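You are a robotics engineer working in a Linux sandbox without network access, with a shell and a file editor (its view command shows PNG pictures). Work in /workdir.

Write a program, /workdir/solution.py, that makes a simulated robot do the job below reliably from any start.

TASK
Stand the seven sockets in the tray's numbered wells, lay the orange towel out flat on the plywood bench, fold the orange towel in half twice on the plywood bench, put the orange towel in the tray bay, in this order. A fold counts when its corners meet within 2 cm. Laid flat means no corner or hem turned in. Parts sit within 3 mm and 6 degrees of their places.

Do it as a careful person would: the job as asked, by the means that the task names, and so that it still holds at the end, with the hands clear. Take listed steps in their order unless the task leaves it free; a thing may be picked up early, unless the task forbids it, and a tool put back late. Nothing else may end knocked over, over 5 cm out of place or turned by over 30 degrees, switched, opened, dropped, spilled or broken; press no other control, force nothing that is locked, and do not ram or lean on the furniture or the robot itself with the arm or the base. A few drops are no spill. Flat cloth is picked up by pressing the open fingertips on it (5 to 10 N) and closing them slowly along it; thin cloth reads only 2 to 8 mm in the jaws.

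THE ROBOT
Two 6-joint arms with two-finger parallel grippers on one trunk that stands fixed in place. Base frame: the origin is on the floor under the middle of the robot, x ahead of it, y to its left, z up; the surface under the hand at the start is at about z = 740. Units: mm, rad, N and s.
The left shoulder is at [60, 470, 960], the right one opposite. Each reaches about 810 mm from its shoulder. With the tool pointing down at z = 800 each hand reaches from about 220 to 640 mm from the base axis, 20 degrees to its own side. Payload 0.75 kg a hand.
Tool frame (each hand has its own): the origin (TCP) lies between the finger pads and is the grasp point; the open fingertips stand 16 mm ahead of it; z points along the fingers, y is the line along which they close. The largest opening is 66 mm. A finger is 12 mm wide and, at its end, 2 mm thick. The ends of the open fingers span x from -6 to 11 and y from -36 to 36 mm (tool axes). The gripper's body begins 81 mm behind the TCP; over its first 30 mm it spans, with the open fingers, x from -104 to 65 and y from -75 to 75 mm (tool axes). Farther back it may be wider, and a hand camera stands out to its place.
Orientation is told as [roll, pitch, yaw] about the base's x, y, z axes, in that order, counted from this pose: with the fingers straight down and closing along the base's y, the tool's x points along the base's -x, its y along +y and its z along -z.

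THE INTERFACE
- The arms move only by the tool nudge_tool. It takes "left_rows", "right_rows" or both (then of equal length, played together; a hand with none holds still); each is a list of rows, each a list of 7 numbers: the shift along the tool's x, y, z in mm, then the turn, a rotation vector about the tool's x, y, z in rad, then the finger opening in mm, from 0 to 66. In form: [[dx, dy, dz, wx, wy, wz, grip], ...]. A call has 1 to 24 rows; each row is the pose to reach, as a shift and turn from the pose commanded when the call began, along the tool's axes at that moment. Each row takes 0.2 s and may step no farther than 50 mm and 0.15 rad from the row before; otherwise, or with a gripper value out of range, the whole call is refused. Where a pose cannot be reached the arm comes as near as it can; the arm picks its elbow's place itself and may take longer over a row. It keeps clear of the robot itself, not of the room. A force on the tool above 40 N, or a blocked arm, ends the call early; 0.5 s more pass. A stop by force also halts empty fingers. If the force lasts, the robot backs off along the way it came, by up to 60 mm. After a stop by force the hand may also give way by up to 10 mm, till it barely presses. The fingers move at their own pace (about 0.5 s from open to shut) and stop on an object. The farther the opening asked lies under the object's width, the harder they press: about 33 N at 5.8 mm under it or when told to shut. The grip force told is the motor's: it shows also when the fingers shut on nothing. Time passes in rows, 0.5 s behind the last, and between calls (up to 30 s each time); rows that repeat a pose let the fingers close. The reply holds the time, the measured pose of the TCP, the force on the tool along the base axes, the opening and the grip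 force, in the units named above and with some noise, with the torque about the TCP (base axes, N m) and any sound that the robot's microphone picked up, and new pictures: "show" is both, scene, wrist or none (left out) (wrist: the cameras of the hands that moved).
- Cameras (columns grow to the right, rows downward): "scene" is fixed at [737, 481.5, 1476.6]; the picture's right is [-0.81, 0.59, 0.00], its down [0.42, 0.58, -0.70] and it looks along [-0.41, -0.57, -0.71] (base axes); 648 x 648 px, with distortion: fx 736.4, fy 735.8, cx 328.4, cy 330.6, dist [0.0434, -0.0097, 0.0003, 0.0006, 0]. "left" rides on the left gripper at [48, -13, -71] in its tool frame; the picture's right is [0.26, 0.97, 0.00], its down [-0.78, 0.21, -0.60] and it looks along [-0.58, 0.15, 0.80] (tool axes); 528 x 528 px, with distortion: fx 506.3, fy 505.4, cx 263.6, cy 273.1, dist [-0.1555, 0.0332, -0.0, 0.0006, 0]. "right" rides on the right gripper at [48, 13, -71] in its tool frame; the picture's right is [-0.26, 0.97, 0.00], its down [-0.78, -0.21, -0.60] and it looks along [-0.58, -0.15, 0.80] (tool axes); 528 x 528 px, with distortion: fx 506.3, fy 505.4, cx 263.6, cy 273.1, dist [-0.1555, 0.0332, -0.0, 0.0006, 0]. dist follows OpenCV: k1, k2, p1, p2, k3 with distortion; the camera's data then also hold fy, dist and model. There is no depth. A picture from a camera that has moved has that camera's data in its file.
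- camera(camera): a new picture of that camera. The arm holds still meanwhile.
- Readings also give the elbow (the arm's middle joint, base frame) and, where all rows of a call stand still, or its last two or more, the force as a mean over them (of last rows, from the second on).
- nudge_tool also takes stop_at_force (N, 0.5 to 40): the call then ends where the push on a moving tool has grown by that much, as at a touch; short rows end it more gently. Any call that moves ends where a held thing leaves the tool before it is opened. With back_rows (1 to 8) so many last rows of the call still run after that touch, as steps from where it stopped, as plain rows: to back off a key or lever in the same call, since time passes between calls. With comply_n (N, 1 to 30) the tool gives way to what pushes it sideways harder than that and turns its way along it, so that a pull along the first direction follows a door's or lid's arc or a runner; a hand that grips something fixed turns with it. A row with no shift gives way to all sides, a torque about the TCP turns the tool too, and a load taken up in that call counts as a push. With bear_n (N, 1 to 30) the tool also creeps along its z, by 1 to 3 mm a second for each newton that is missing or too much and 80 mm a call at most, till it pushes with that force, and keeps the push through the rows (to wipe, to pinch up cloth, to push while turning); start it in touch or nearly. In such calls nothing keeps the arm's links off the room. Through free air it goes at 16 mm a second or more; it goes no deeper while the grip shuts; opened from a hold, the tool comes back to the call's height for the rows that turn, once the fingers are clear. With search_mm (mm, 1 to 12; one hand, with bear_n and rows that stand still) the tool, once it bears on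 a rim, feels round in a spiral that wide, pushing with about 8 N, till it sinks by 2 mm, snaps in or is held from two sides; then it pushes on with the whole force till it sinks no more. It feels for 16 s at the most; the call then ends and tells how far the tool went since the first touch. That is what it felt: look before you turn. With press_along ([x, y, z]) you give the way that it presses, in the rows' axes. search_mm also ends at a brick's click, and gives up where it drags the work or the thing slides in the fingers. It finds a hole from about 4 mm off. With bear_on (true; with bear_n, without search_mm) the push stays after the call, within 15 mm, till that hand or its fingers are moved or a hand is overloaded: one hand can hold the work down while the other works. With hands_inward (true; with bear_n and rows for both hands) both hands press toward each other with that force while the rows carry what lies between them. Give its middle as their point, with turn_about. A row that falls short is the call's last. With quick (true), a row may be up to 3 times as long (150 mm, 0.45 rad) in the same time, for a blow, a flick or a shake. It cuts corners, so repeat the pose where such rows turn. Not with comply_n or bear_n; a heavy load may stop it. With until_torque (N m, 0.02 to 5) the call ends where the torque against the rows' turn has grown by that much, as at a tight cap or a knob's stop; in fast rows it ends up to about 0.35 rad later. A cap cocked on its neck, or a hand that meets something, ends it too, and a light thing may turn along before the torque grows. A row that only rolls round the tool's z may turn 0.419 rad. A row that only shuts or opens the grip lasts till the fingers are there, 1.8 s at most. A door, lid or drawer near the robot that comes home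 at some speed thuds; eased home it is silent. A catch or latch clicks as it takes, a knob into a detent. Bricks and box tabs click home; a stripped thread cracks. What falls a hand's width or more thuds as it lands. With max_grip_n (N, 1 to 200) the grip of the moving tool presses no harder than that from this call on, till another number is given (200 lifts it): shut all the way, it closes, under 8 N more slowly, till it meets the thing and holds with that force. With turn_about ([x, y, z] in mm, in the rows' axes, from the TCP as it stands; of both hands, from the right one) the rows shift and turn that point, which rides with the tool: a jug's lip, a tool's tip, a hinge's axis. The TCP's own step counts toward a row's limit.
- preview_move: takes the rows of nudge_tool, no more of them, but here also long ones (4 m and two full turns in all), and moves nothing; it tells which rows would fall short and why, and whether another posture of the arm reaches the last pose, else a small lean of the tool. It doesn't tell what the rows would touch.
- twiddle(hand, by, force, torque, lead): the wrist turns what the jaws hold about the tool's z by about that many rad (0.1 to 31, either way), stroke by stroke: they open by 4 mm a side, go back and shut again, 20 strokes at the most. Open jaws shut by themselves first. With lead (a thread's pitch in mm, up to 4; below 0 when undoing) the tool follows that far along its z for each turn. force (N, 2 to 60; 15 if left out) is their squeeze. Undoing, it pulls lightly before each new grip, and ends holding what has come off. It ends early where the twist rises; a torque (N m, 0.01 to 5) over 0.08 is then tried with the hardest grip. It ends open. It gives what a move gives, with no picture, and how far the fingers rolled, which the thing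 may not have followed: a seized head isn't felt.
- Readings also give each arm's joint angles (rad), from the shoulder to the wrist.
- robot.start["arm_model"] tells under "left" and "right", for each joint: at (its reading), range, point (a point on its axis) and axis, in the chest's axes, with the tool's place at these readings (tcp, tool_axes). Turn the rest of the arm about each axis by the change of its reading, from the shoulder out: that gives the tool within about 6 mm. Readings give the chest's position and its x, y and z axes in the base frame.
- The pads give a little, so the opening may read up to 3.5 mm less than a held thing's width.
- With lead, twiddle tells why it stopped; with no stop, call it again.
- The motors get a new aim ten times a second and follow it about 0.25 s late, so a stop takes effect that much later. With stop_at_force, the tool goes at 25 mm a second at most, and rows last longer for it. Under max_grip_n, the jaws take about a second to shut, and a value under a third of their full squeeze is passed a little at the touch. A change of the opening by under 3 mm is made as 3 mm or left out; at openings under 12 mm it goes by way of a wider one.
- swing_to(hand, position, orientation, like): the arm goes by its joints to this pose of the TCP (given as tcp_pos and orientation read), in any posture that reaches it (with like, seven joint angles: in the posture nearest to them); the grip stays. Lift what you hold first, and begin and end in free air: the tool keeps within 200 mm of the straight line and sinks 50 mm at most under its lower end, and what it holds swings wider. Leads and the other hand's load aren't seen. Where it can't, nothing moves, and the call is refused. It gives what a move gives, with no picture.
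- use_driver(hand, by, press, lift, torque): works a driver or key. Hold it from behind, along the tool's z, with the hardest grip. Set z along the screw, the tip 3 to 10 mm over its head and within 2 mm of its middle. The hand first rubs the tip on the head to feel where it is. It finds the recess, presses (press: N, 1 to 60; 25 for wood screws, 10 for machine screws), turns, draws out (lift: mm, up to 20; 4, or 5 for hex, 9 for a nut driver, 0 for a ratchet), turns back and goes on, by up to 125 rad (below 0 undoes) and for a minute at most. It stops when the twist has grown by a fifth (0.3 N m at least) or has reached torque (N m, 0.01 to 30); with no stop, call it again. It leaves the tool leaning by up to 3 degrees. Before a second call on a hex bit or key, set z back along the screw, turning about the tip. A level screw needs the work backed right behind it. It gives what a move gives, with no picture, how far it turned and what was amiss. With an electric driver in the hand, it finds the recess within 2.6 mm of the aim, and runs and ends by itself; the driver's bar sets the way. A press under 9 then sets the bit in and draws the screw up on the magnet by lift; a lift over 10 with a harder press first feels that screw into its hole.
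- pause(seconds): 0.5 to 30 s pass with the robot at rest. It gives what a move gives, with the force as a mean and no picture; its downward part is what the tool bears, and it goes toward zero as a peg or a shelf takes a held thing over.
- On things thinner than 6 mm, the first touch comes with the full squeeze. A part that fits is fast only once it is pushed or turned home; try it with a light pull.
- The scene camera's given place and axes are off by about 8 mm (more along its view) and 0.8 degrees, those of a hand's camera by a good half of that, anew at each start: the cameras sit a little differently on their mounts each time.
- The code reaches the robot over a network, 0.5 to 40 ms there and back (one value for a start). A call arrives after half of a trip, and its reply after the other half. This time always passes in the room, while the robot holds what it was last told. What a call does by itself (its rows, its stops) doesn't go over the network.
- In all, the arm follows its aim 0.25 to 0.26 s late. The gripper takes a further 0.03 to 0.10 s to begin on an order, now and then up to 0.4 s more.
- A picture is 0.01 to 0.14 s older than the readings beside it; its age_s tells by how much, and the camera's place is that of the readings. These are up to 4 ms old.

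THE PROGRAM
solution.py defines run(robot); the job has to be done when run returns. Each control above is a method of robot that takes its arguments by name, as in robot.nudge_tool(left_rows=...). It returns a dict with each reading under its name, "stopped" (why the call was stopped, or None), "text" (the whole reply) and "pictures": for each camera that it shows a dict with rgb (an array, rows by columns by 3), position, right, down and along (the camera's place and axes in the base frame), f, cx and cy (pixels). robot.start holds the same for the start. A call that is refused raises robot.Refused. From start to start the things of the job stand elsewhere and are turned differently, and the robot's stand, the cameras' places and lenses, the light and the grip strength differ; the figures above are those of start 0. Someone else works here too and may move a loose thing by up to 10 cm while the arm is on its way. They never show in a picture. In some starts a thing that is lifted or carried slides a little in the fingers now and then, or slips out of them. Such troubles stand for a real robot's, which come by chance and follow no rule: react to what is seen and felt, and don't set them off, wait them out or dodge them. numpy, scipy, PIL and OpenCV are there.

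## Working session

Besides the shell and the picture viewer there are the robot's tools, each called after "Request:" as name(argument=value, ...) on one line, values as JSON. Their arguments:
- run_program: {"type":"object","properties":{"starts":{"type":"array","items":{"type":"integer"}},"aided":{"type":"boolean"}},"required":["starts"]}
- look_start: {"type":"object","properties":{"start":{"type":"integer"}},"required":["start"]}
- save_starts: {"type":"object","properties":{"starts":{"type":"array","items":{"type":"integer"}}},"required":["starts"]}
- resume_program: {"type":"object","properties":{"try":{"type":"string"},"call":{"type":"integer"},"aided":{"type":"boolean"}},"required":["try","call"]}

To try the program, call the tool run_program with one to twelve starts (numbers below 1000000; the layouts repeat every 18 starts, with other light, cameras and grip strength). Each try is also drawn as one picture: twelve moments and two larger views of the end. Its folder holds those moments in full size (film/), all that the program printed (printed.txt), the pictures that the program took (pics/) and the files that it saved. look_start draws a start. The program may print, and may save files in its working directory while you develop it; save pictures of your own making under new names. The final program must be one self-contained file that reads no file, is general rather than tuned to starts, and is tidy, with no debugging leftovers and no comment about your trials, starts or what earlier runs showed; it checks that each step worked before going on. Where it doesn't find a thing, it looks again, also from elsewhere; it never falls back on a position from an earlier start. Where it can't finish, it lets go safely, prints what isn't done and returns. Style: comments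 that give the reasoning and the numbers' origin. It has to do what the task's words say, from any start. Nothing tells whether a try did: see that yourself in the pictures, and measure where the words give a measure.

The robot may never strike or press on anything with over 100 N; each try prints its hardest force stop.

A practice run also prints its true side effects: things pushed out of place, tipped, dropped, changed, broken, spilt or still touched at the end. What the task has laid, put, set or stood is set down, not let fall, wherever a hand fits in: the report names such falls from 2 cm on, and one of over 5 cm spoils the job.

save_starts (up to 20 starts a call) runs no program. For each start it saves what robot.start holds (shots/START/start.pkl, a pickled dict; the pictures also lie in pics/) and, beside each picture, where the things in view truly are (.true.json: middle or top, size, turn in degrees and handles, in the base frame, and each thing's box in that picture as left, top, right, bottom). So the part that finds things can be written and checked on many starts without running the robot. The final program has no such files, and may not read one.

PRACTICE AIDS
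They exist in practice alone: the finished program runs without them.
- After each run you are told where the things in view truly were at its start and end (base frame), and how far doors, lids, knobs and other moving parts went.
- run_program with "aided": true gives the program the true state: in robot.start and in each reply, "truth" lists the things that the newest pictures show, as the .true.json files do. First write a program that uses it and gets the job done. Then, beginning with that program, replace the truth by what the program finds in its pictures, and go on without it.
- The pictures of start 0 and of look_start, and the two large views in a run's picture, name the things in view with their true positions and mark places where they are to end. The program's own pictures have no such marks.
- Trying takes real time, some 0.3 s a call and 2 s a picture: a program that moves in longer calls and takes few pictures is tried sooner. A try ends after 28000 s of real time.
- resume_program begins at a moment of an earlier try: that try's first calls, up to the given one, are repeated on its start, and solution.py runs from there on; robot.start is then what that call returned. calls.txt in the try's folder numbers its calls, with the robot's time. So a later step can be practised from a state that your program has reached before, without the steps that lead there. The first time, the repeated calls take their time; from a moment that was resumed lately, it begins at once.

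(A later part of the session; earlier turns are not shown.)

```bash
cd /workdir; wc -l src/*.py dev/t16.py dev/tw.py dev/harness.py; cat src/f_towel.py | sed -n 1,520p
```

```text
   281 src/a_geometry.py
   250 src/b_arm.py
   204 src/c_tray.py
   140 src/d_cell.py
   530 src/e_sockets.py
   775 src/f_towel.py
   139 dev/t16.py
    53 dev/tw.py
    77 dev/harness.py
  2449 total
# ======================================================================================
# The towel
# ======================================================================================

LONG, SHORT, THICK = 434.0, 290.0, 4.0      # the towel, measured in pictures
DIAGONAL = float(np.hypot(LONG, SHORT))
# Fingertips tend to slide over flat cloth. Set down on either side of a corner, this far from
# its point, they push its hems up instead.
INSET, STRADDLE = 21.0, 64.0
SPAN = 410.0        # between the hands when a long hem is just taut
# Where the left hand lays its corner, from the bench's edge and from the tray's side: this it
# reaches wherever the tray stands, clear of the tray and of the robot's stand.
NEAR, SIDE = 85.0, 44.0
HEM_INSET = 25.0    # from a corner to where a hand takes the hem
LAYER = 6.0         # from one layer of the folded towel to the next
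# Openings for taking a hem: a wide one copes with waves, a narrow one leaves a short tail that lands where it should.
WIDE, NARROW = 42.0, 27.0
# The upper layer has the shorter way round the second fold, so the first sets it off to the left by half of that.
SET_OFF = 10.0
ROUNDS = 24         # a job without mishap takes seven


class Tip:
    """A point of the towel's outline that may be a corner."""

    def __init__(self, point, inward, score):
        self.point, self.inward, self.score = point, inward, score

    @property
    def hold(self):
        return self.point + INSET * self.inward


class Shape:
    """The towel's outline on the bench, as points 1 mm apart, counter-clockwise."""

    def __init__(self, grid, mask, views=()):
        self.views = views
        contour = max(cv2.findContours(mask.astype(np.uint8), cv2.RETR_EXTERNAL, cv2.CHAIN_APPROX_NONE)[0], key=len)
        ring = ndimage.gaussian_filter1d(grid.place(contour[:, 0, ::-1]), 1.2, axis=0, mode="wrap")
        self.area = cv2.contourArea(ring.astype(np.float32), True)
        ring, self.area = ring[::int(np.sign(self.area)) or 1], abs(self.area)
        run = np.r_[0, np.cumsum(np.linalg.norm(np.diff(ring, axis=0), axis=1))]
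        steps = np.arange(run[-1])
        self.ring = np.c_[np.interp(steps, run, ring[:, 0]), np.interp(steps, run, ring[:, 1]), np.full(len(steps), BENCH)]
        self.middle = at(grid.place(np.argwhere(mask).mean(0)), BENCH)

    def straight(self, index, way):
        """The outline leaving a point: a point on it, its direction and how far it runs straight."""
        line = None
        for length in (20, 26, 34, 44, 58, 75, 100):
            points = self.ring[(index + way * np.arange(4, length)) % len(self.ring)]
            mean = points.mean(0)
            along = np.linalg.svd(points - mean, full_matrices=False)[2][0]
            if line and np.abs(np.cross(points - mean, along)[:, 2]).max() > 1.3:
                break
            line = mean, along * np.sign(along @ (points[-1] - points[0])), length
        return line

    def tips(self):
        """The outline's points, scored by how like a corner they are.

        Two hems meet sharply, square or (where the corner is creased) narrower, and run on
        straight; where folds make a point, it is blunt or its sides bend.
        """
        back, ahead = (np.roll(self.ring, k, 0) - self.ring for k in (16, -16))
        bend = np.arctan2(np.cross(ahead, back)[:, 2], (ahead * back).sum(1)) % (2 * np.pi)
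        found = []
        for index in np.flatnonzero((bend == ndimage.minimum_filter1d(bend, 25, mode="wrap")) & (bend < 2.3)):
            (p, a, run_a), (q, b, run_b) = self.straight(index, 1), self.straight(index, -1)
            angle = np.arccos(np.clip(a @ b, -1, 1))
            meet = p + a * np.cross(q - p, b)[2] / (np.cross(a, b)[2] + 1e-9)
            blunt = norm(meet - self.ring[index]) * np.tan(angle / 2)
            square = np.exp(-((angle - np.pi / 2) / (0.22 if angle > np.pi / 2 else 0.75)) ** 2)
            score = square * np.sqrt(min(run_a, 60) * min(run_b, 60)) / 60 / (1 + (blunt / 4) ** 2)
            found.append(Tip(self.ring[index], unit(a + b), max(score, 0.02)))
            found[-1].features = (angle, blunt, run_a, run_b)  #DBG
        return sorted(found, key=lambda tip: -tip.score)

    def box(self):
        """Corners of the smallest rectangle round it: near left, near right, far right, far left."""
        corners = cv2.boxPoints(cv2.minAreaRect(self.ring[:, :2].astype(np.float32)))
        corners = np.c_[corners, np.full(4, BENCH)]
        return corners[np.argsort([(bearing(c - corners.mean(0)) - np.pi / 2) % (2 * np.pi) for c in corners])]

    def corners(self):
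        """The outline's points that reach farthest into the corners of its box."""
        box = self.box()
        outward = [unit(unit(c - box[k - 1]) + unit(c - box[(k + 1) % 4])) for k, c in enumerate(box)]
        return [Tip(self.ring[(self.ring @ out).argmax()], -out, 1.0) for out in outward]

    def fits(self, length, width, short, over, bent=22):
        """True if this is a rectangle with straight sides, none too short or too long by so much.

        short may be a pair, for the long and the short sides.
        """
        corners = np.array([tip.point for tip in self.corners()])
        sides = np.linalg.norm(corners - np.roll(corners, -1, 0), axis=1)
        sides = np.roll(sides, int(sides[0] < sides[1])).reshape(2, 2) - [length, width]
        rim = np.linspace(corners, np.roll(corners, -1, 0), 16).reshape(-1, 1, 3)
        bow = np.linalg.norm(rim - self.ring, axis=2).min(1).max()
        dbg("fits", length, width, sides.ravel(), bow, self.area / length / width) if abs(self.area / length / width - 1) < 0.2 else None  #DBG
        return (sides + short).min() > 0 and sides.max() < over and bow < bent and self.area > 0.96 * length * width

    def is_flat(self):
        """A corner turned in shortens a short hem by 20 mm or more; a long one may just be wavy."""
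        return self.fits(LONG, SHORT, (30, 16), 12)

    def flap_over(self, a, b):
        """The point of a flap that lies across the hem from a to b, or None.

        Where cloth stands out beyond a hem, the hem shows as a dark line if it is uppermost.
        """
        along, across = unit(b - a), np.cross(UP, unit(b - a))
        beyond, line = (self.ring - a) @ across, np.linspace(a, b, 60)
        ring = self.ring[:, :2].astype(np.float32)
        inside = line[[cv2.pointPolygonTest(ring, (float(x), float(y)), True) > 10 for x, y, _ in line]]
        if beyond.max() < 40 or (self.middle - a) @ across > 0 or len(inside) < 8:
            return None
        part, offsets = np.linspace(0, 1, 40)[:, None], np.arange(-14, 15, 1.5)
        stretch = inside[-1] - part * along * min(norm(inside[-1] - inside[0]), 120) + 10 * UP
        lines = np.array([stretch + (p + part * (q - p)) * across for p in offsets for q in offsets])
        seam = max(view.agreement(lines, lines + along, 1.2).max() for view in self.views)
        dbg("seam", float(seam))  #DBG
        return None if seam > 0.62 else self.ring[beyond.argmax()]      # a free hem scores about 0.8, none 0.2


def corner_scores(steps_a, steps_b, arm_length):
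    """For each point of a map, how well two hems that leave it along the map's axes lie on edges.

    steps_a and steps_b tell where the picture steps up along the first and the second axis. A hem
    may run askew by 0.4 rad, and the worse of the two counts.
    """
    run, arms = np.arange(6, arm_length), []
    for axis, steps in enumerate((steps_a, steps_b)):
        sums = []
        for slope in np.arange(-0.4, 0.41, 0.05):
            line = np.zeros((2 * arm_length + 1,) * 2, np.float32)
            line[arm_length + np.rint(slope * run).astype(int), arm_length + run] = 1 / len(run)
            sums.append(cv2.filter2D(np.float32(steps), -1, line.T.copy() if axis else line, borderType=cv2.BORDER_CONSTANT) - 0.3 * slope ** 2)
        arms.append(np.max(sums, 0))
    return np.minimum(*arms)


def stacked_corners(view, tray, near, a, b):
    """The top layer's corner (None if unclear), and the one made by the outermost hems of all layers.

    a and b point along the hems into the cloth. An upper hem shows as a sharp step from its bright
    face down into the shade that it casts, and the top corner is the innermost that has two of them.
    """
    way = np.arange(-30, 110, 0.5)
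    points = near + way[:, None, None] * a + way[:, None] * b
    light, seen = view.resample(points, np.log(view.rgb[..., :2] + np.float32(15)).mean(2))
    cloth = np.clip(view.resample(points, view.orange(tray))[0] / 0.6, 0, 1)
    rims, hems = [], []
    for axis in (0, 1):
        def slope(values, blur):
            return ndimage.gaussian_filter(values, np.roll((blur, 4), axis), order=np.roll((1, 0), axis))
        sharp = slope(light, 2) - slope(light, 7)
        rims.append(0.8 * np.tanh(9 * slope(cloth, 2)) * seen)
        hems.append(np.maximum(sharp / (np.abs(sharp) + 0.01) * cloth * seen, rims[-1]))
    outer, scores = corner_scores(*rims, 110), corner_scores(*hems, 70)
    tops = peaks(scores, 4, max(0.45, 0.8 * min(scores.max(), 0.8)))
    dbg("   stack", [(round(float(scores[k]), 2), *(points[k] - near)[:2].round().astype(int).tolist()) for k in peaks(scores, 4, 0.4)[:5]], float(outer.max()))  #DBG
    return points[max(tops, key=sum)] if tops else None, points[np.unravel_index(outer.argmax(), outer.shape)]


class TowelWork(Cell):
    """Spreads the towel, folds it and lays it in the bay."""

    def __init__(self, robot):
        super().__init__(robot)
        self.let_go_at = []     # where the hands last let go of the towel, and how sure that it was a corner
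        self.steps = []         # what was done to spread it since it last hung from one point
        self.hems = np.zeros(2)     # how far from the bench's edge the lower layer's corners were last seen
        self.shirt = None       # a map of the blue shirt that lies beside the free bench
        self.random = np.random.default_rng(0)

    def spot(self, x, y, z=0.0):
        """A point of the free bench right of the tray: x from the bench's edge, y from the tray's side."""
        return self.tray.place(-250 + x, -TRAY_HALF[1] - y, z)

    def measure(self, point):
        """The inverse of spot."""
        x, y, z = self.tray.local(point)
        return np.array([x + 250, -TRAY_HALF[1] - y, z])

    def in_wells(self):
        return [Socket(size, self.tray.well(size) - WELL_DEPTH * UP) for size in SIZES]

    # ---- finding ----

    def scan(self, near=None):
        """Look down on the towel until its whole outline has been seen."""
        grid = Grid(self.spot(-90, 700), self.spot(560, -330), 1.0)
        points, cover, views = grid.points(BENCH + THICK), np.full(grid.shape, np.inf), []
        blue = self.shirt[1] if self.shirt else np.zeros(grid.shape, bool)
        searches = [self.spot(x, y) for x, y in ((170, 230), (330, 120), (330, 400), (100, 480), (200, -150))]
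        target, mask, tried = searches.pop(0) if near is None else near, None, []
        for _ in range(8):
            arm = self.look_down(target, 450) or self.look_down(target, 330)
            tried.append(target)
            if arm:
                view = self.look(arm)
                orange, seen = view.resample(points, view.orange(self.tray))
                cover = np.where(seen, np.minimum(cover, orange), cover)    # folds hide bench, never the reverse
                r, _, b = cv2.split(cv2.blur(view.resample(points)[0], (5, 5)).astype(float))
                blue = np.where(seen & (orange < 0.3), 0.75 * b > r + 5, blue)
                views.append(view)
            labels, count = ndimage.label(ndimage.binary_closing(np.isfinite(cover) & (cover > 0.3), iterations=3))
            sizes = np.bincount(labels.ravel())[1:]
            if not count or sizes.max() < 2000:
                if not searches:
                    break
                target = searches.pop(0)
                continue
            mask = ndimage.binary_fill_holes(labels == 1 + sizes.argmax())
            unseen = points[ndimage.binary_dilation(mask, iterations=3) & ~mask & np.isinf(cover)]
            if len(unseen) < 12:
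                break
            # Aim a little beyond the unseen stretch that lies farthest from all aims so far.
            edge = unseen[np.min([np.linalg.norm(unseen - aim, axis=1) for aim in tried], 0).argmax()]
            target = unseen[np.linalg.norm(unseen - edge, axis=1) < 250].mean(0)
        if mask is None:
            raise Stuck("the towel is not to be seen")
        self.shirt = grid, ndimage.binary_opening(blue, iterations=3)
        shape = Shape(grid, mask, views)
        dbg_scan(self, grid, mask, shape)  #DBG
        return shape

    # ---- handling ----

    def free_for(self, pose, opening):
        """True if a hand in this pose touches nothing but the towel: the shirt would come along."""
        grid, blue = self.shirt
        near = pose[0] + np.array([(x, y, TIP) for x in (-18, 0, 18) for y in np.linspace(-1, 1, 7) * (opening / 2 + 14)]) @ pose[1].T
        return not grid.read(blue, near).any() and self.clearance((pose[0] + 3 * UP, pose[1]), opening, self.in_wells()) > 3

    def pinch_pose(self, arm, point, along, goal=None, turned=0.0, opening=STRADDLE):
        """The best pose for a pinch whose ridge runs about along this direction, or None.

        The wrist must be left room to turn the cloth by an angle on its way to goal.
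        """
        best, out = (np.inf, None), arm.outward(point)
        swing = 0.0 if goal is None else turned - wrap(arm.outward(goal) - out)
        for off in (0, -0.25, 0.25, -0.5, 0.5) if self.measure(point)[0] > 6 else ():
            towards = out + wrap(bearing(along) + off - out, np.pi)
            for yaw in (towards, towards + np.pi):
                spin = max(abs(wrap(yaw - out)), abs(wrap(yaw - out) + swing))
                pose = arm.holding_pose(point + THICK * UP, yaw, towards, most=0.7) if spin < 2.75 else None
                if pose and self.free_for(pose, opening):
                    cost = 2 * abs(off) + 0.2 * spin + norm(lean_and_yaw(pose[1])[0])
                    best = min(best, (cost, pose), key=lambda option: option[0])
        return best[1]

    def touch(self, arm, pose, opening, force):
        """Bring the fingertips just over the cloth. Returns the options that press them down on it."""
        self.park(*[other for other in self.arms if other is not arm and other.grip > 0])
        self.travel(arm, (pose[0] + 45 * UP, pose[1]), grip=opening)
        miss = self.creep(arm, (pose[0] + 3 * UP, pose[1]), -UP, (20, 8, 0))
        dbg("touch miss", miss)  #DBG
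        return dict(bear_n=force, press_along=[float(k) for k in arm.command[1].T @ -UP])

< truncated lines 275-281 >
            self.set_grip(arm, opening, 6, **press)
            dbg('pressed', arm.tip, 'outer z', arm.tip[2] - BENCH - arm.gap / 2 * abs(arm.pose[1][2, 1]), arm.force)  #DBG
        for _ in range(3):      # cloth that slides off a pad is taken for a loss, and halts the fingers
            grips = np.r_[[arm.gap] * 5, np.linspace(arm.gap - 4, 0, 12), 0, 0]
            (pos, axes), closed = arm.goal, (arm.gap - np.maximum(grips, 8)).clip(0) / 2
            if not self.play({arm: [(pos + k * follow, axes) for k in closed]}, {arm: grips}, **press):
                break
        dbg("pinch", arm.name, "tip", arm.tip, "lean", norm(lean_and_yaw(pose[1])[0]), "force", arm.force, "GAP", arm.gap)  #DBG
        return arm.gap > 1.0

    def rolled_pose(self, arm, tip, way, roll, opening, most=0.76, yaw=None):
        """The pose that closes along way, with the finger on that side raised by roll; or None.

        To reach out, it leans only about the closing line, which leaves the roll as it is.
        It has room to follow that finger while it closes.
        """
        out = arm.outward(tip)
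        towards = out + wrap(bearing(way) + np.pi / 2 - out, np.pi)
        yaw = towards if yaw is None else yaw + wrap(towards - yaw, np.pi)
        for pitch in np.arange(0, most, 0.03):
            axes = turn(roll * np.cross(way, UP)) @ tool_axes(yaw, pitch, towards)
            pos = tip - TIP * axes[:, 2] + 5.4 * abs(axes[2, 0]) * UP
            if all(arm.reaches(pos + k * opening * way - 6 * k * UP, axes) for k in (0, 0.6)) and self.free_for((pos, axes), opening):
                return pos, axes
        return None

    def end_pose(self, arm, end, way, opening, drop, most=0.76):
        """The pose with one fingertip on the cloth and the other, lower by drop, 8 mm before its end.

        way points into the cloth. None if out of reach.
        """
        poses = (self.rolled_pose(arm, end - 8 * way + opening / 2 * (np.cos(roll) * way + np.sin(roll) * UP), way, roll, opening, most)
                 for roll in drop / opening - np.array([0, 0.04, 0.08]))
        return next((pose for pose in poses if pose), None)

    def pinch_end(self, arm, pose, way, opening, force=10.0):
        """Push the end of the cloth up against the finger that stays on it. True if cloth is in the jaws."""
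        return self.pinch(arm, pose, opening, force, pose[1][:, 1] * np.sign(pose[1][:, 1] @ way) * [1, 1, -1])

    def sweep(self, routes, speed=150.0, **options):
        """Lead the fingertips through lists of (point, yaw), the arms in step, at this many mm/s."""
        routes = {arm: [(arm.goal[0] + TIP * arm.goal[1][:, 2], lean_and_yaw(arm.goal[1])[1])] + list(route)
                  for arm, route in routes.items()}
        paths = {arm: [] for arm in routes}
        for leg in range(len(next(iter(routes.values()))) - 1):
            count = max(int(np.ceil(norm(route[leg + 1][0] - route[leg][0]) / (0.2 * speed) + 1e-6)) for route in routes.values())
            for arm, route in routes.items():
                (a, _), (b, _) = route[leg:leg + 2]
                yaw_a, yaw_b = (arm.outward(p) + wrap(yaw - arm.outward(p)) for p, yaw in route[leg:leg + 2])
                for k in np.arange(1, count + 1) / count:
                    paths[arm].append(self.carrying_pose(arm, a + k * (b - a), yaw_a + k * (yaw_b - yaw_a)))
        return self.play({arm: path + path[-1:] for arm, path in paths.items()}, **options)

    @staticmethod
    def carrying_pose(arm, tip, yaw):
        """The most upright pose for the fingertips at a point, or as near to it as they come."""
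        out, distance = arm.outward(tip), norm((tip - arm.shoulder)[:2])
        towards = out + np.pi * (distance < 300 and tip[2] < BENCH + 200)
        for shift in range(0, 400, 5):      # 450 mm from the shoulder, every height is in reach
            pose = arm.holding_pose(tip + shift * np.sign(450 - distance) * heading(out), yaw, towards, most=1.7, slack=10)
            if pose:
                return pose
        raise Stuck(f"the {arm.name} hand does not reach {tip.round()}")

    def release(self, *arms, opening=30.0):
        """Open the fingers and raise the hands."""
        self.play({arm: [arm.goal] * 4 for arm in arms}, {arm: np.linspace(8, opening, 4) for arm in arms})
        self.lift_off(*arms)

    def lift_off(self, *arms):
        self.play({arm: arm.glide(arm.goal, (arm.goal[0] + 70 * UP, arm.goal[1]), 20) for arm in arms})

    def give_up_hold(self):
        """After a miss or a slip: lower what still hangs in a hand onto the free bench, and let go."""
        for arm in self.arms * 3:       # a way that was cut short is taken again
            if arm.grip == 0 and arm.gap > 1.0 and arm.tip[2] > BENCH + 70:
                self.park(self.other(arm)) if self.other(arm).gap <= 1.0 else None
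                yaw = lean_and_yaw(arm.goal[1])[1]
                self.sweep({arm: [(at(self.spot(230, 200), arm.tip[2]), yaw), (self.spot(90, 90, 35), yaw)]})
        for arm in self.arms:
            if arm.grip < OPEN:
                self.release(arm)

    def trail_pose(self, tip):
        """The right hand's pinch for trail (or None), the line's two ends and the turn on the way."""
        start, end = self.spot(392, 412), self.spot(55, 15)
        turned = wrap(bearing(start - end) - bearing(tip.inward))
        return self.pinch_pose(self.right, tip.hold, tip.inward, end, turned), start, end, turned

    def trail(self, tip):
        """Hang the towel from a tip and lay it out in a line that ends where the left hand reaches.

        What hangs lowest, and so trails last, is always a corner.
        """
        arm, (pose, start, end, turned) = self.right, self.trail_pose(tip)
        self.steps = []
        if not self.pinch(arm, pose):
            return self.give_up_hold()
        yaw = lean_and_yaw(pose[1])[1]
        route = [(at(tip.hold, BENCH + 160), yaw), ((tip.hold + start) / 2 + 400 * UP, yaw + turned / 2), (start + 540 * UP, yaw + turned / 2)]
        route += [(start + k * (end - start) + z * UP, yaw + turned * (1 + k) / 2) for k, z in ((0, 490), (0.25, 400), (0.7, 170), (1, 10))]
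        if self.sweep({arm: route}):
            return self.give_up_hold()
        self.let_go_at = [(arm.tip, tip.score)]
        self.release(arm)

    def abreast(self, yaws, *stages, side=SIDE):
        """Lead both hands through stages of (x, height, distance between them), side by side."""
        return self.sweep({arm: [(self.spot(x, side + span * (arm is self.right), z), yaws[arm]) for x, z, span in stages]
                           for arm in self.arms})

    def lift_by_two(self, poses):
        """Pinch with both hands and raise them a little. True if both hold the towel."""
        return (all(self.pinch(arm, poses[arm]) for arm in self.arms)
                and not self.sweep({arm: [(at(arm.tip, BENCH + 90), lean_and_yaw(arm.goal[1])[1])] for arm in self.arms})
                and min(arm.gap for arm in self.arms) > 1.0)

    def shake_out(self, tips, poses, yaws):
        """Lift the towel by two tips, draw it taut between them and lay it down towards the robot."""
        left, right = self.arms
        if not self.lift_by_two(poses) or self.abreast(yaws, (200, 350, norm(left.tip - right.tip) - 15)):
            return self.give_up_hold()
        diagonal = norm(tips[0].point - tips[1].point) > LONG + 20
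        span, near, side = (DIAGONAL - 2 * INSET, 52, 24) if diagonal else (SPAN, NEAR, SIDE)      # short of the shirt
        self.steps.append("diagonal" if diagonal else "hem")
        # Touching down as far ahead as the left hand reaches leaves a way to drag the free hem straight.
        far = next(x for x in range(390, 150, -5)
                   if left.holding_pose(self.spot(x, side, 260), yaws[left], left.outward(self.spot(x, side)), most=1.7, slack=10))
        stages = (far, 320), (far, 270), (far - 25, 215), (near + 40, 45), (near, 10)
        if self.abreast(yaws, *[(x, z, span) for x, z in stages], side=side):
            return self.give_up_hold()
        self.let_go_at = [(arm.tip, 1.0 if diagonal else tip.score) for arm, tip in zip(self.arms, tips)]
        self.release(left, right)

    def hem_poses(self, shape, opening=WIDE):
        """Each hand's pinch of the near hem, close to its corner; None if out of reach."""
        a, b = (tip.point for tip in shape.corners()[:2])
        poses = {}
        for arm, point in ((self.left, a + HEM_INSET * unit(b - a)), (self.right, b + HEM_INSET * unit(a - b))):
            point = shape.ring[np.linalg.norm(shape.ring - point, axis=1).argmin()]
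            poses[arm] = self.measure(point)[0] > 10 and self.end_pose(arm, point, np.cross(UP, unit(b - a)), opening, 4.0)
        return poses if all(poses.values()) else None

    def take_hem(self, shape, opening):
        """Pinch the near hem by its ends. Returns these, or None."""
        a, b = (tip.point for tip in shape.corners()[:2])
        poses = self.hem_poses(shape, opening)
        return (a, b) if poses and all(self.pinch_end(arm, poses[arm], np.cross(UP, unit(b - a)), opening) for arm in self.arms) else None

    def hang_over_edge(self, ends, side):
        """Lift the towel by the hem that the hands hold and lower its free hem behind the bench's edge.

        Drawn over that edge, a hem cannot tuck under. Returns the hands' yaws and distance, or None.
        """
        if ends is None:
            return None
        a, b = ends
        yaws = {arm: lean_and_yaw(arm.goal[1])[1] + self.tray.yaw - np.pi / 2 - bearing(b - a) for arm in self.arms}
        span = min(LONG, norm(a - b) + 28) - 2 * HEM_INSET + 14     # the soft arms yield 14 mm to keep the hem taut
        for stages in (((60, 150), (-25, 315)), ((-25, 215),)):
            if self.abreast(yaws, *[(x, z, span) for x, z in stages], side=side):
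                return None
            self.wait(0.7)      # lets the swing die down
        return yaws, span

    # ---- spreading ----

    def pair_poses(self, a, b):
        """Each hand's pinch of two tips and its yaw for laying them down; None if out of reach."""
        line, poses, yaws = bearing(b.point - a.point), {}, {}
        for arm, tip, inward in ((self.left, a, line), (self.right, b, line + np.pi)):
            # With the line between the hands along the bench's edge, the cloth leaves each hand half forward.
            turned = wrap(-np.pi / 2 - line) + wrap(inward + arm.side * np.pi / 4 - bearing(tip.inward))
            poses[arm] = self.pinch_pose(arm, tip.hold, tip.inward, self.spot(NEAR, 230 - 195 * arm.side), turned)
            if poses[arm] is None:
                return None
            yaws[arm] = lean_and_yaw(poses[arm][1])[1] + turned
        return poses, yaws

    def best_pair(self, tips):
        """The two tips that promise most, with their pinches; None if no pair is worth a try."""
        options = []
        for a in tips:
            for b in tips:
                span = norm(a.point - b.point)
                if span > SHORT + 10 and (a.point - b.point)[1] > 0.3 * span:
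                    # A long hem is the aim. Only opposite corners lie farther apart; laid down
                    # from those, the towel shows all four.
                    if span < LONG + 20:
                        options.append((np.interp(span, (SHORT + 10, LONG - 30), (0.4, 1)) * a.score * b.score, a, b))
                    elif "diagonal" not in self.steps:
                        options.append((0.1 + 0.02 * (a.score + b.score) + 1e-4 * span, a, b))
        for worth, a, b in sorted(options, key=lambda option: -option[0]):
            plan = worth > 0.06 and self.pair_poses(a, b)
            if plan:
                dbg("PAIR", worth, a.point, b.point)  #DBG
                return ((a, b), *plan)
        return None

    def spread(self, shape):
        """Take the towel a step nearer to lying flat."""
        tips, (a, b, _, _) = shape.tips(), (tip.point for tip in shape.corners())
        if shape.area > 0.68 * LONG * SHORT and (a - b) @ heading(self.tray.yaw + np.pi / 2) > max(330, 0.9 * norm(a - b)):
            if not self.hem_poses(shape) and self.steps.count("drag") < 2 and self.drag(shape, self.spot(45, 30)):
                return self.steps.append("drag")
            if self.hem_poses(shape) and self.steps.count("turn") < 4:
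                self.steps.append("turn")
                return self.turn_over(self.take_hem(shape, WIDE))
        if "hem" not in self.steps and self.steps.count("pair") < 4:
            for point, score in self.let_go_at:     # a corner stays creased from the pinch
                for tip in sorted(tips, key=lambda tip: norm(tip.hold - point))[:1]:
                    tip.score = max(tip.score, 0.9 * score) if norm(tip.hold - point) < 30 else tip.score
            pair = self.best_pair(tips)
            if pair:
                flap = shape.flap_over(*(tip.point for tip in pair[0])) if self.steps[-1:] == ["diagonal"] else None
                if flap is not None and self.peel(min(tips, key=lambda tip: norm(tip.point - flap)), pair[0][0]):
                    return None
                self.steps.append("pair")
                return self.shake_out(*pair)
        # What stays rolled up along a diagonal is hung from one of its sides.
        ends = [point for point, _ in self.let_go_at] if self.steps[-1:] == ["diagonal"] else []
        tips = [tip for tip in tips if self.trail_pose(tip)[0]]
        if not tips:
            return self.upset(shape)
        # Chance has a say, so that a pinch that fails is not tried for ever.
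        return self.trail(max(tips, key=lambda tip: (0.15 + tip.score) * norm(tip.point - shape.middle) * self.random.uniform(0.6, 1)
                              * (0.3 if any(norm(tip.hold - end) < 40 for end in ends) else 1)))

    def peel(self, flap, corner):
        """Turn a flap back off the hem that starts at corner; lifted, the hem would carry it like a washing line.

        False if the flap is out of reach.
        """
        arm, goal = self.right, self.spot(-25, self.measure(corner.point)[1] + 0.85 * norm(flap.point - corner.point), 25)
        turned = 0.6 * wrap(bearing(goal - corner.point) - bearing(flap.point - corner.point))
        pose = self.pinch_pose(arm, flap.hold, flap.inward, goal, turned)
        if pose is None:
            return False
        self.steps.append("peel")
        if self.pinch(arm, pose):
            yaw, way = lean_and_yaw(pose[1])[1], goal - flap.hold
            self.sweep({arm: [(flap.hold + k * way + z * UP, yaw + k * turned) for k, z in ((0.1, 70), (0.4, 130), (0.8, 80), (1, 0))]})
        self.give_up_hold()
        return True

    def turn_over(self, ends):
        """Comb out a towel that is held by a long hem: hang it up and lay it down forwards."""
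        left, side, hold = self.left, SIDE - 4, self.hang_over_edge(ends, SIDE - 4)
        if hold is None:
            return self.give_up_hold()
```

```bash
cd /workdir; sed -n 272,283p src/f_towel.py; echo ......; sed -n 520,775p src/f_towel.py
```

```text
            dbg('pressed', arm.tip, 'outer z', arm.tip[2] - BENCH - arm.gap / 2 * abs(arm.pose[1][2, 1]), arm.force)  #DBG
        for _ in range(3):      # cloth that slides off a pad is taken for a loss, and halts the fingers
            grips = np.r_[[arm.gap] * 5, np.linspace(arm.gap - 4, 0, 12), 0, 0]
            (pos, axes), closed = arm.goal, (arm.gap - np.maximum(grips, 8)).clip(0) / 2
            if not self.play({arm: [(pos + k * follow, axes) for k in closed]}, {arm: grips}, **press):
                break
        dbg("pinch", arm.name, "tip", arm.tip, "lean", norm(lean_and_yaw(pose[1])[0]), "force", arm.force, "GAP", arm.gap)  #DBG
        return arm.gap > 1.0

    def rolled_pose(self, arm, tip, way, roll, opening, most=0.76, yaw=None):
        """The pose that closes along way, with the finger on that side raised by roll; or None.

......
            return self.give_up_hold()
        yaws, span = hold
        # The left hand lets go as low as it can while the free hem comes up on the bench.
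        ends = [(300, 20), (300, 40)] + [(x, 65) for x in range(300, 100, -10)]
        poses = (left.holding_pose(self.spot(x, side, z), yaws[left], left.outward(self.spot(x, side)), most=1.7, slack=10) for x, z in ends)
        x, z = next(end for end, pose in zip(ends, poses) if pose and self.clearance(pose, 30.0, self.in_wells()) > 3)
        arc = [((215 + k * k * (x - 215)) * np.sin(k * np.pi / 2), z + (215 - z) * np.cos(k * np.pi / 2), span) for k in np.arange(1, 7) / 6]
        dbg('turn end', x, z)  #DBG
        if self.abreast(yaws, *arc, side=side):
            return self.give_up_hold()
        self.let_go_at = []
        self.release(*self.arms, opening=40.0)

    def drag(self, shape, place):
        """Draw the nearly flat towel along by its leading hem, until its near left corner is at place."""
        corner = shape.corners()[0].point
        way, inward = place - corner, np.cross(UP, np.roll(shape.ring, -15, 0) - np.roll(shape.ring, 15, 0))
        leading = [(point, unit(normal)) for point, normal in zip(shape.ring[::12], inward[::12])
                   if unit(normal) @ unit(way) < -0.6 and self.measure(point)[0] > 10]
        # Pulled in line with that corner, the towel does not swivel about it.
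        for point, normal in sorted(leading, key=lambda hold: abs(np.cross(hold[0] - corner, way)[2])):
            for arm in self.arms:
                pose = self.end_pose(arm, point, normal, WIDE, 4.0)
                goal = point + 30 * normal + way + 15 * unit(way)
                if pose and self.rolled_pose(arm, goal + 15 * UP, normal, 0.0, 50.0):
                    if self.pinch_end(arm, pose, normal, WIDE):
                        yaw = lean_and_yaw(pose[1])[1]
                        self.sweep({arm: [(at(arm.tip, BENCH + 30), yaw), (goal + 30 * UP, yaw), (goal + 15 * UP, yaw)]}, 100)
                    self.give_up_hold()
                    tell(self, 'dragged')  #DBG
                    return True
        return False

    def upset(self, shape):
        """Lift the towel by its top layer alone, so that any folds fall open, and lay it on the free bench."""
        inward = [unit(shape.middle - point) for point in shape.ring[::40]]
        places = [(shape.middle, heading(k * np.pi / 4)) for k in range(4)]
        places += [(point + 45 * way, way) for point, way in zip(shape.ring[::40], inward)]
        self.random.shuffle(places)
        self.steps, self.let_go_at = [], []
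        for point, along in places:
            for arm in self.arms[::-1]:
                # The layers' height is not known: the fingers feel their way down from above them.
                pose = self.pinch_pose(arm, at(point, BENCH + 30), along, opening=44.0)
                if pose and self.clearance((pose[0] - 18 * UP, pose[1]), 44.0, self.in_wells()) > 3:
                    if self.pinch(arm, pose, 44.0, 7.0):
                        yaw, middle = lean_and_yaw(pose[1])[1], self.spot(230, 200)
                        way = [at(point, BENCH + 200), at((2 * point + middle) / 3, BENCH + 470), at(middle, BENCH + 470)]
                        self.sweep({arm: [(place, yaw + arm.outward(place) - arm.outward(point)) for place in way]})
                    return self.give_up_hold()
        raise Stuck("the towel lies out of reach")

    # ---- folding ----

    def hem_under(self, arm):
        """How far from the bench's edge the lower hem lies, as a hand that holds the upper one sees it."""
        view, xs = self.look(arm), np.arange(-10.0, 110)
        points = np.array([[self.spot(x, self.measure(arm.tip)[1] + arm.side * y, LAYER) for y in range(-10, 30, 2)] for x in xs])
        orange, seen = view.resample(points, view.orange(self.tray))
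        votes = (np.where(orange > 0.3, 1, -1) * seen).sum(1)
        return xs[(np.cumsum(votes[::-1])[::-1] - 0.05 * np.abs(xs - 45)).argmax()]

    def look_at_stack(self, near, a, b, layers):
        """stacked_corners, from a close picture."""
        near = at(near, self.tray.ground(near + 40 * (a + b)) + layers * LAYER)
        arm = self.look_down(near + 25 * (a + b), 240) or self.look_down(near + 25 * (a + b), 330)
        return stacked_corners(self.look(arm), self.tray, near, a, b) if arm else (None, near)

    def strip_corners(self, shape):
        """The left and right corner of the once folded towel's lower layer, and those of its upper one.

        They are measured like spot. Where the upper layer hides a lower hem, that lies where it was
        last seen; where it hides one end, that is a towel's length from the other.
        """
        ahead, leftward = heading(self.tray.yaw), heading(self.tray.yaw + np.pi / 2)
        stacks = [self.look_at_stack(tip.point, ahead, -arm.side * leftward, 2) for arm, tip in zip(self.arms, shape.corners())]
        if any(top is None for top, _ in stacks):
            return None
        upper, lower = (np.array([self.measure(stack[k])[:2] for stack in stacks]) for k in (0, 1))
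        shows = (upper - lower) * [[1, 1], [1, -1]] > 2.5
        self.hems = lower[:, 0] = np.where(shows[:, 0], lower[:, 0], np.maximum(self.hems, lower[:, 0]))
        for k, sign in ((0, 1), (1, -1)):
            if not shows[k, 1]:
                lower[k, 1] = sign * max(sign * lower[k, 1], sign * lower[1 - k, 1] - LONG + 1)
        return lower, upper

    def laying_axes(self, arm, point, way):
        """How to hold an end that is to fall along way: with the finger on that side as high as reach allows."""
        poses = (self.rolled_pose(arm, point, way, roll, 8.0, yaw=lean_and_yaw(arm.goal[1])[1]) for roll in np.arange(0.12, -0.4, -0.06))
        return next((pose[1] for pose in poses if pose), arm.goal[1])

    def steer(self, tips, axes):
        """Bring fingertips to points, allowing for the lag that their last move left.

        What two hands lag towards each other is the pull of the hem, and is left alone.
        """
        lags = {arm: arm.goal[0] - arm.pose[0] for arm in tips}
        sideways, paths = np.mean([lag[1] for lag in lags.values()]), {}
        for arm, lag in lags.items():
            twist = arm.goal[1] @ arm.pose[1].T
            paths[arm] = arm.glide(arm.goal, (tips[arm] - TIP * axes[arm][:, 2] + [lag[0], sideways, lag[2]], twist @ axes[arm]), 16)
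        return self.play({arm: path + path[-1:] for arm, path in paths.items()})

    def let_fall(self, arms, way, opening):
        """Open the fingers; the one behind stays where it is, and the held end falls along way."""
        grips = np.r_[np.linspace(16, opening, 6), [opening] * 3]
        paths = {arm: [(arm.goal[0] + P.get('follow', 1) * (grip - arm.gap) / 2 * way, arm.goal[1]) for grip in grips] for arm in arms}
        self.play(paths, {arm: grips for arm in arms})
        self.lift_off(*arms)

    def fold_across(self, ends):
        """Halve the width of a towel that is held by a long hem.

        The left hand does not reach the far hem of the flat towel. So the towel is hung from its near
        hem and laid down forwards, and the held half is drawn back over the other. The hands never sink
        faster than they draw back, or slack would gather and push the hem out when it is let go.
        """
        ahead, hold = heading(self.tray.yaw), self.hang_over_edge(ends, SIDE + 8)
        for stages in (((65, 200), (178, 178), (200, 120)), ((150, 78),)):
            if hold is None or self.abreast(hold[0], *[(x, z, hold[1]) for x, z in stages], side=SIDE + 8):
                return self.give_up_hold()
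            self.wait(0.5)
        rec(self, 'f1 drawn')  #DBG
        lanes = np.array([self.measure(arm.tip)[1] for arm in self.arms]) - SET_OFF
        axes = {arm: self.laying_axes(arm, self.spot(100, lane, 12), -ahead) for arm, lane in zip(self.arms, lanes)}
        self.hems = np.array([45.0, 45.0])
        for short, height in ((82, 56), (52, 34), (28, 24), (0, 20)):
            # A hem that lies askew has also swung to one side.
            goals = np.c_[self.hems + NARROW + P['short'] + short, lanes + 0.38 * (self.hems[1] - self.hems[0])]
            if self.steer({arm: self.spot(*goal, height) for arm, goal in zip(self.arms, goals)}, axes):
                return self.give_up_hold()
            if height > 30:
                self.hems = np.array([self.hem_under(arm) for arm in self.arms])
                dbg('hems', self.hems)  #DBG
        rec(self, 'f1 over', hems=self.hems)  #DBG
        self.let_fall(self.arms, -ahead, NARROW + 8)
        rec(self, 'f1 laid')  #DBG

    def take_upper_hem(self, upper):
        """Pinch the upper layer's hem alone, by its ends. Returns these, or None."""
        a, b = (self.spot(*corner, LAYER) for corner in upper)
        way = np.cross(UP, unit(b - a))
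        for arm, corner in zip(self.arms, (a, b)):
            point, how = corner + arm.side * HEM_INSET * unit(b - a), P['how'][arm.name]
            if how[0] == 'tent':
                pose = self.rolled_pose(arm, point + (6 + how[1] / 2) * way + 4 * UP, way, 0.0, how[1])
                ok = pose and self.pinch(arm, pose, how[1], how[2])
            else:
                pose = self.end_pose(arm, point + 3 * UP, way, NARROW, how[1])
                ok = pose and self.pinch_end(arm, pose, way, NARROW, how[2])
            if not ok:
                rec(self, 'al missed', arm=arm.name)  #DBG
                return None
        rec(self, 'al pinched')  #DBG
        return a, b

    def draw_upper(self, upper, shifts):
        """Move the upper layer's corners by these shifts (measured like spot)."""
        if self.take_upper_hem(upper) is None:
            return self.give_up_hold()
        starts, axes = np.array([self.measure(arm.tip)[:2] for arm in self.arms]), {arm: arm.pose[1] for arm in self.arms}
        # Cloth cannot be pushed: a hem that has to go back is lifted over its fold and drawn up anew.
        stages = [(0, 0.5, 24), (0, 1, 21), (0, 1, 19)]
        if shifts[:, 0].max() > 2:
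            stages = [(25, 0.3, 60), (75, 1, 95), (100, 1, 70), (52, 1, 34), (25, 1, 24), (0, 1, 20)]
        for back, part, height in stages:
            if self.steer({arm: self.spot(*goal, height) for arm, goal in zip(self.arms, starts + part * shifts + [back, 0])}, axes):
                return self.give_up_hold()
        rec(self, 'al over', shifts=shifts, starts=starts)  #DBG
        self.let_fall(self.arms, -heading(self.tray.yaw), NARROW + 8)
        rec(self, 'al laid')  #DBG

    def fold_along(self, shape, lower, upper):
        """Lay the right end of the folded strip on its left end.

        It is carried low: hanging high from one point, its sides would curl into a tube.
        """
        arm, (left, right), far = self.right, (self.spot(*corner) for corner in (lower + upper) / 2), shape.corners()[2].point
        way = unit(left - right)
        across, stagger = np.cross(way, UP), abs(lower[1, 1] - upper[1, 1])
        end = right + P['hold'] * across - stagger / 2 * way
        end = shape.ring[np.linalg.norm(shape.ring - end, axis=1).argmin()]
        opening = max(38.0, stagger + 26)       # the finger that stays must be on both layers
        pose = self.end_pose(arm, end, way, opening, 8.0, 0.31)
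        if pose is None or not self.pinch_end(arm, pose, way, opening) or arm.gap < 3.4:     # one layer reads 2.7
            rec(self, 'f2 missed')  #DBG
            return self.give_up_hold()
        rec(self, 'f2 pinched', opening=opening, end=self.measure(end))  #DBG
        hold, yaw = at(arm.tip, BENCH), lean_and_yaw(pose[1])[1]
        goal = left + ((hold - right) @ across - 3) * across - ((hold - right) @ way + P['lead']) * way
        route = [(hold + 25 * way + 55 * UP, yaw), (hold + 55 * way + 70 * UP, yaw), (goal - 90 * way + 70 * UP, yaw)]
        axes = {arm: self.rolled_pose(arm, goal + 22 * UP, way, P['roll'], 8.0, yaw=yaw)}
        axes = {arm: axes[arm][1] if axes[arm] else self.laying_axes(arm, goal + 22 * UP, way)}
        if self.sweep({arm: route}) or any(self.steer({arm: goal - k * way + z * UP}, axes) for k, z in ((50, 52), (22, 38), (0, P['z2']))):
            return self.give_up_hold()
        rec(self, 'f2 over', goal=self.measure(goal))  #DBG
        self.let_fall([arm], way, opening + 8)
        rec(self, 'f2 laid')  #DBG

    def stow(self, shape):
        """Carry the folded towel into the bay by its open end, which keeps the layers together.

        Where the left hand does not reach that end, the right one takes it and turns it about.
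        """
        a, b, c, d = (tip.point for tip in shape.corners())
        way, opening = unit(b + c - a - d), 54.0
        goals = {arm: self.tray.place(BAY_X, 60 * arm.side, TRAY_FLOOR) for arm in self.arms}
        plans = ((arm, part, self.end_pose(arm, a + part * (d - a), way, opening, 16.0, 0.31)) for part in (0.45, 0.4, 0.35, 0.3) for arm in self.arms
                 if arm.holding_pose(goals[arm], 0, arm.outward(goals[arm]), most=0.5))
        arm, part, pose = next((plan for plan in plans if plan[2]), (None,) * 3)
        if pose is None:
            return self.upset(shape)
        if not self.pinch_end(arm, pose, way, opening) or arm.gap < 8:
            rec(self, 'st missed')  #DBG
            return self.give_up_hold()
        rec(self, 'st pinched', part=part)  #DBG
        goal = goals[arm] + arm.side * (part - 0.5) * (SHORT / 2) * heading(self.tray.yaw)
        hold, yaw, trailing = at(arm.tip, BENCH), lean_and_yaw(pose[1])[1], heading(self.tray.yaw - arm.side * np.pi / 2)
        route = [(hold + 30 * way + 90 * UP, yaw), (hold + 60 * way + 265 * UP, yaw)]
        yaw += bearing(trailing) - bearing(way)
        route += [(goal + 152 * trailing + 255 * UP, yaw)]
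        # The fold touches down near the bay's end, and the hand comes down on an arc round it.
        arc = [(goal + k * trailing + z * UP, yaw) for k, z in ((152, 186), (130, 160), (85, 135), (45, 90), (18, 50))]
        if self.sweep({arm: route}) or self.sweep({arm: arc}, 100):
            return self.give_up_hold()
        self.steer({arm: goal + 30 * UP}, {arm: self.laying_axes(arm, goal + 22 * UP, -trailing)})
        rec(self, 'st over')  #DBG
        self.let_fall([arm], -trailing, opening)
        rec(self, 'st laid')  #DBG

    def handle_towel(self):
        """Spread, fold and stow the towel, going by its outline after each step.

        A step that missed is tried again; one that spoilt the folds sends the work back to spreading.
        """
        steps = (self.spread, self.fold_across, self.fold_along, self.stow)
        stage, repeats = 0, 0
        for _ in range(ROUNDS):
            shape = self.scan((self.spot(170, 230), self.spot(120, 240), self.spot(120, 140), self.tray.pos)[stage])
            in_bay = (np.abs(self.tray.local(shape.ring) - [BAY_X, 0, 0])[:, :2] < BAY_HALF + 12).all()     # its top is seen a little too large
            packet = shape.fits(LONG / 2, SHORT / 2, *((45, 30) if in_bay else (25, 30)), 32)
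            flat = shape.is_flat() and self.hem_poses(shape)
            shown = (True, flat, shape.fits(LONG, SHORT / 2, 22, 22, 28), packet, packet and in_bay)
            before, stage = stage, max(k for k in (0, 1, stage, stage + 1) if shown[k])
            repeats = repeats + 1 if stage == before > 0 else 0
            self.steps, self.let_go_at = ([], []) if stage else (self.steps, self.let_go_at)
            dbg("STAGE", before, stage, repeats, self.steps)  #DBG
            closeups(self, shape, before, stage)  #DBG
            if stage == len(steps):
                return shape
            if (stage < before and shape.area < 0.6 * LONG * SHORT) or repeats > 2:
                stage = 0
                self.upset(shape)
            else:
                steps[stage](shape)
        raise Stuck("the towel is not " + ("laid flat", "folded", "folded twice", "in the bay")[stage])
```

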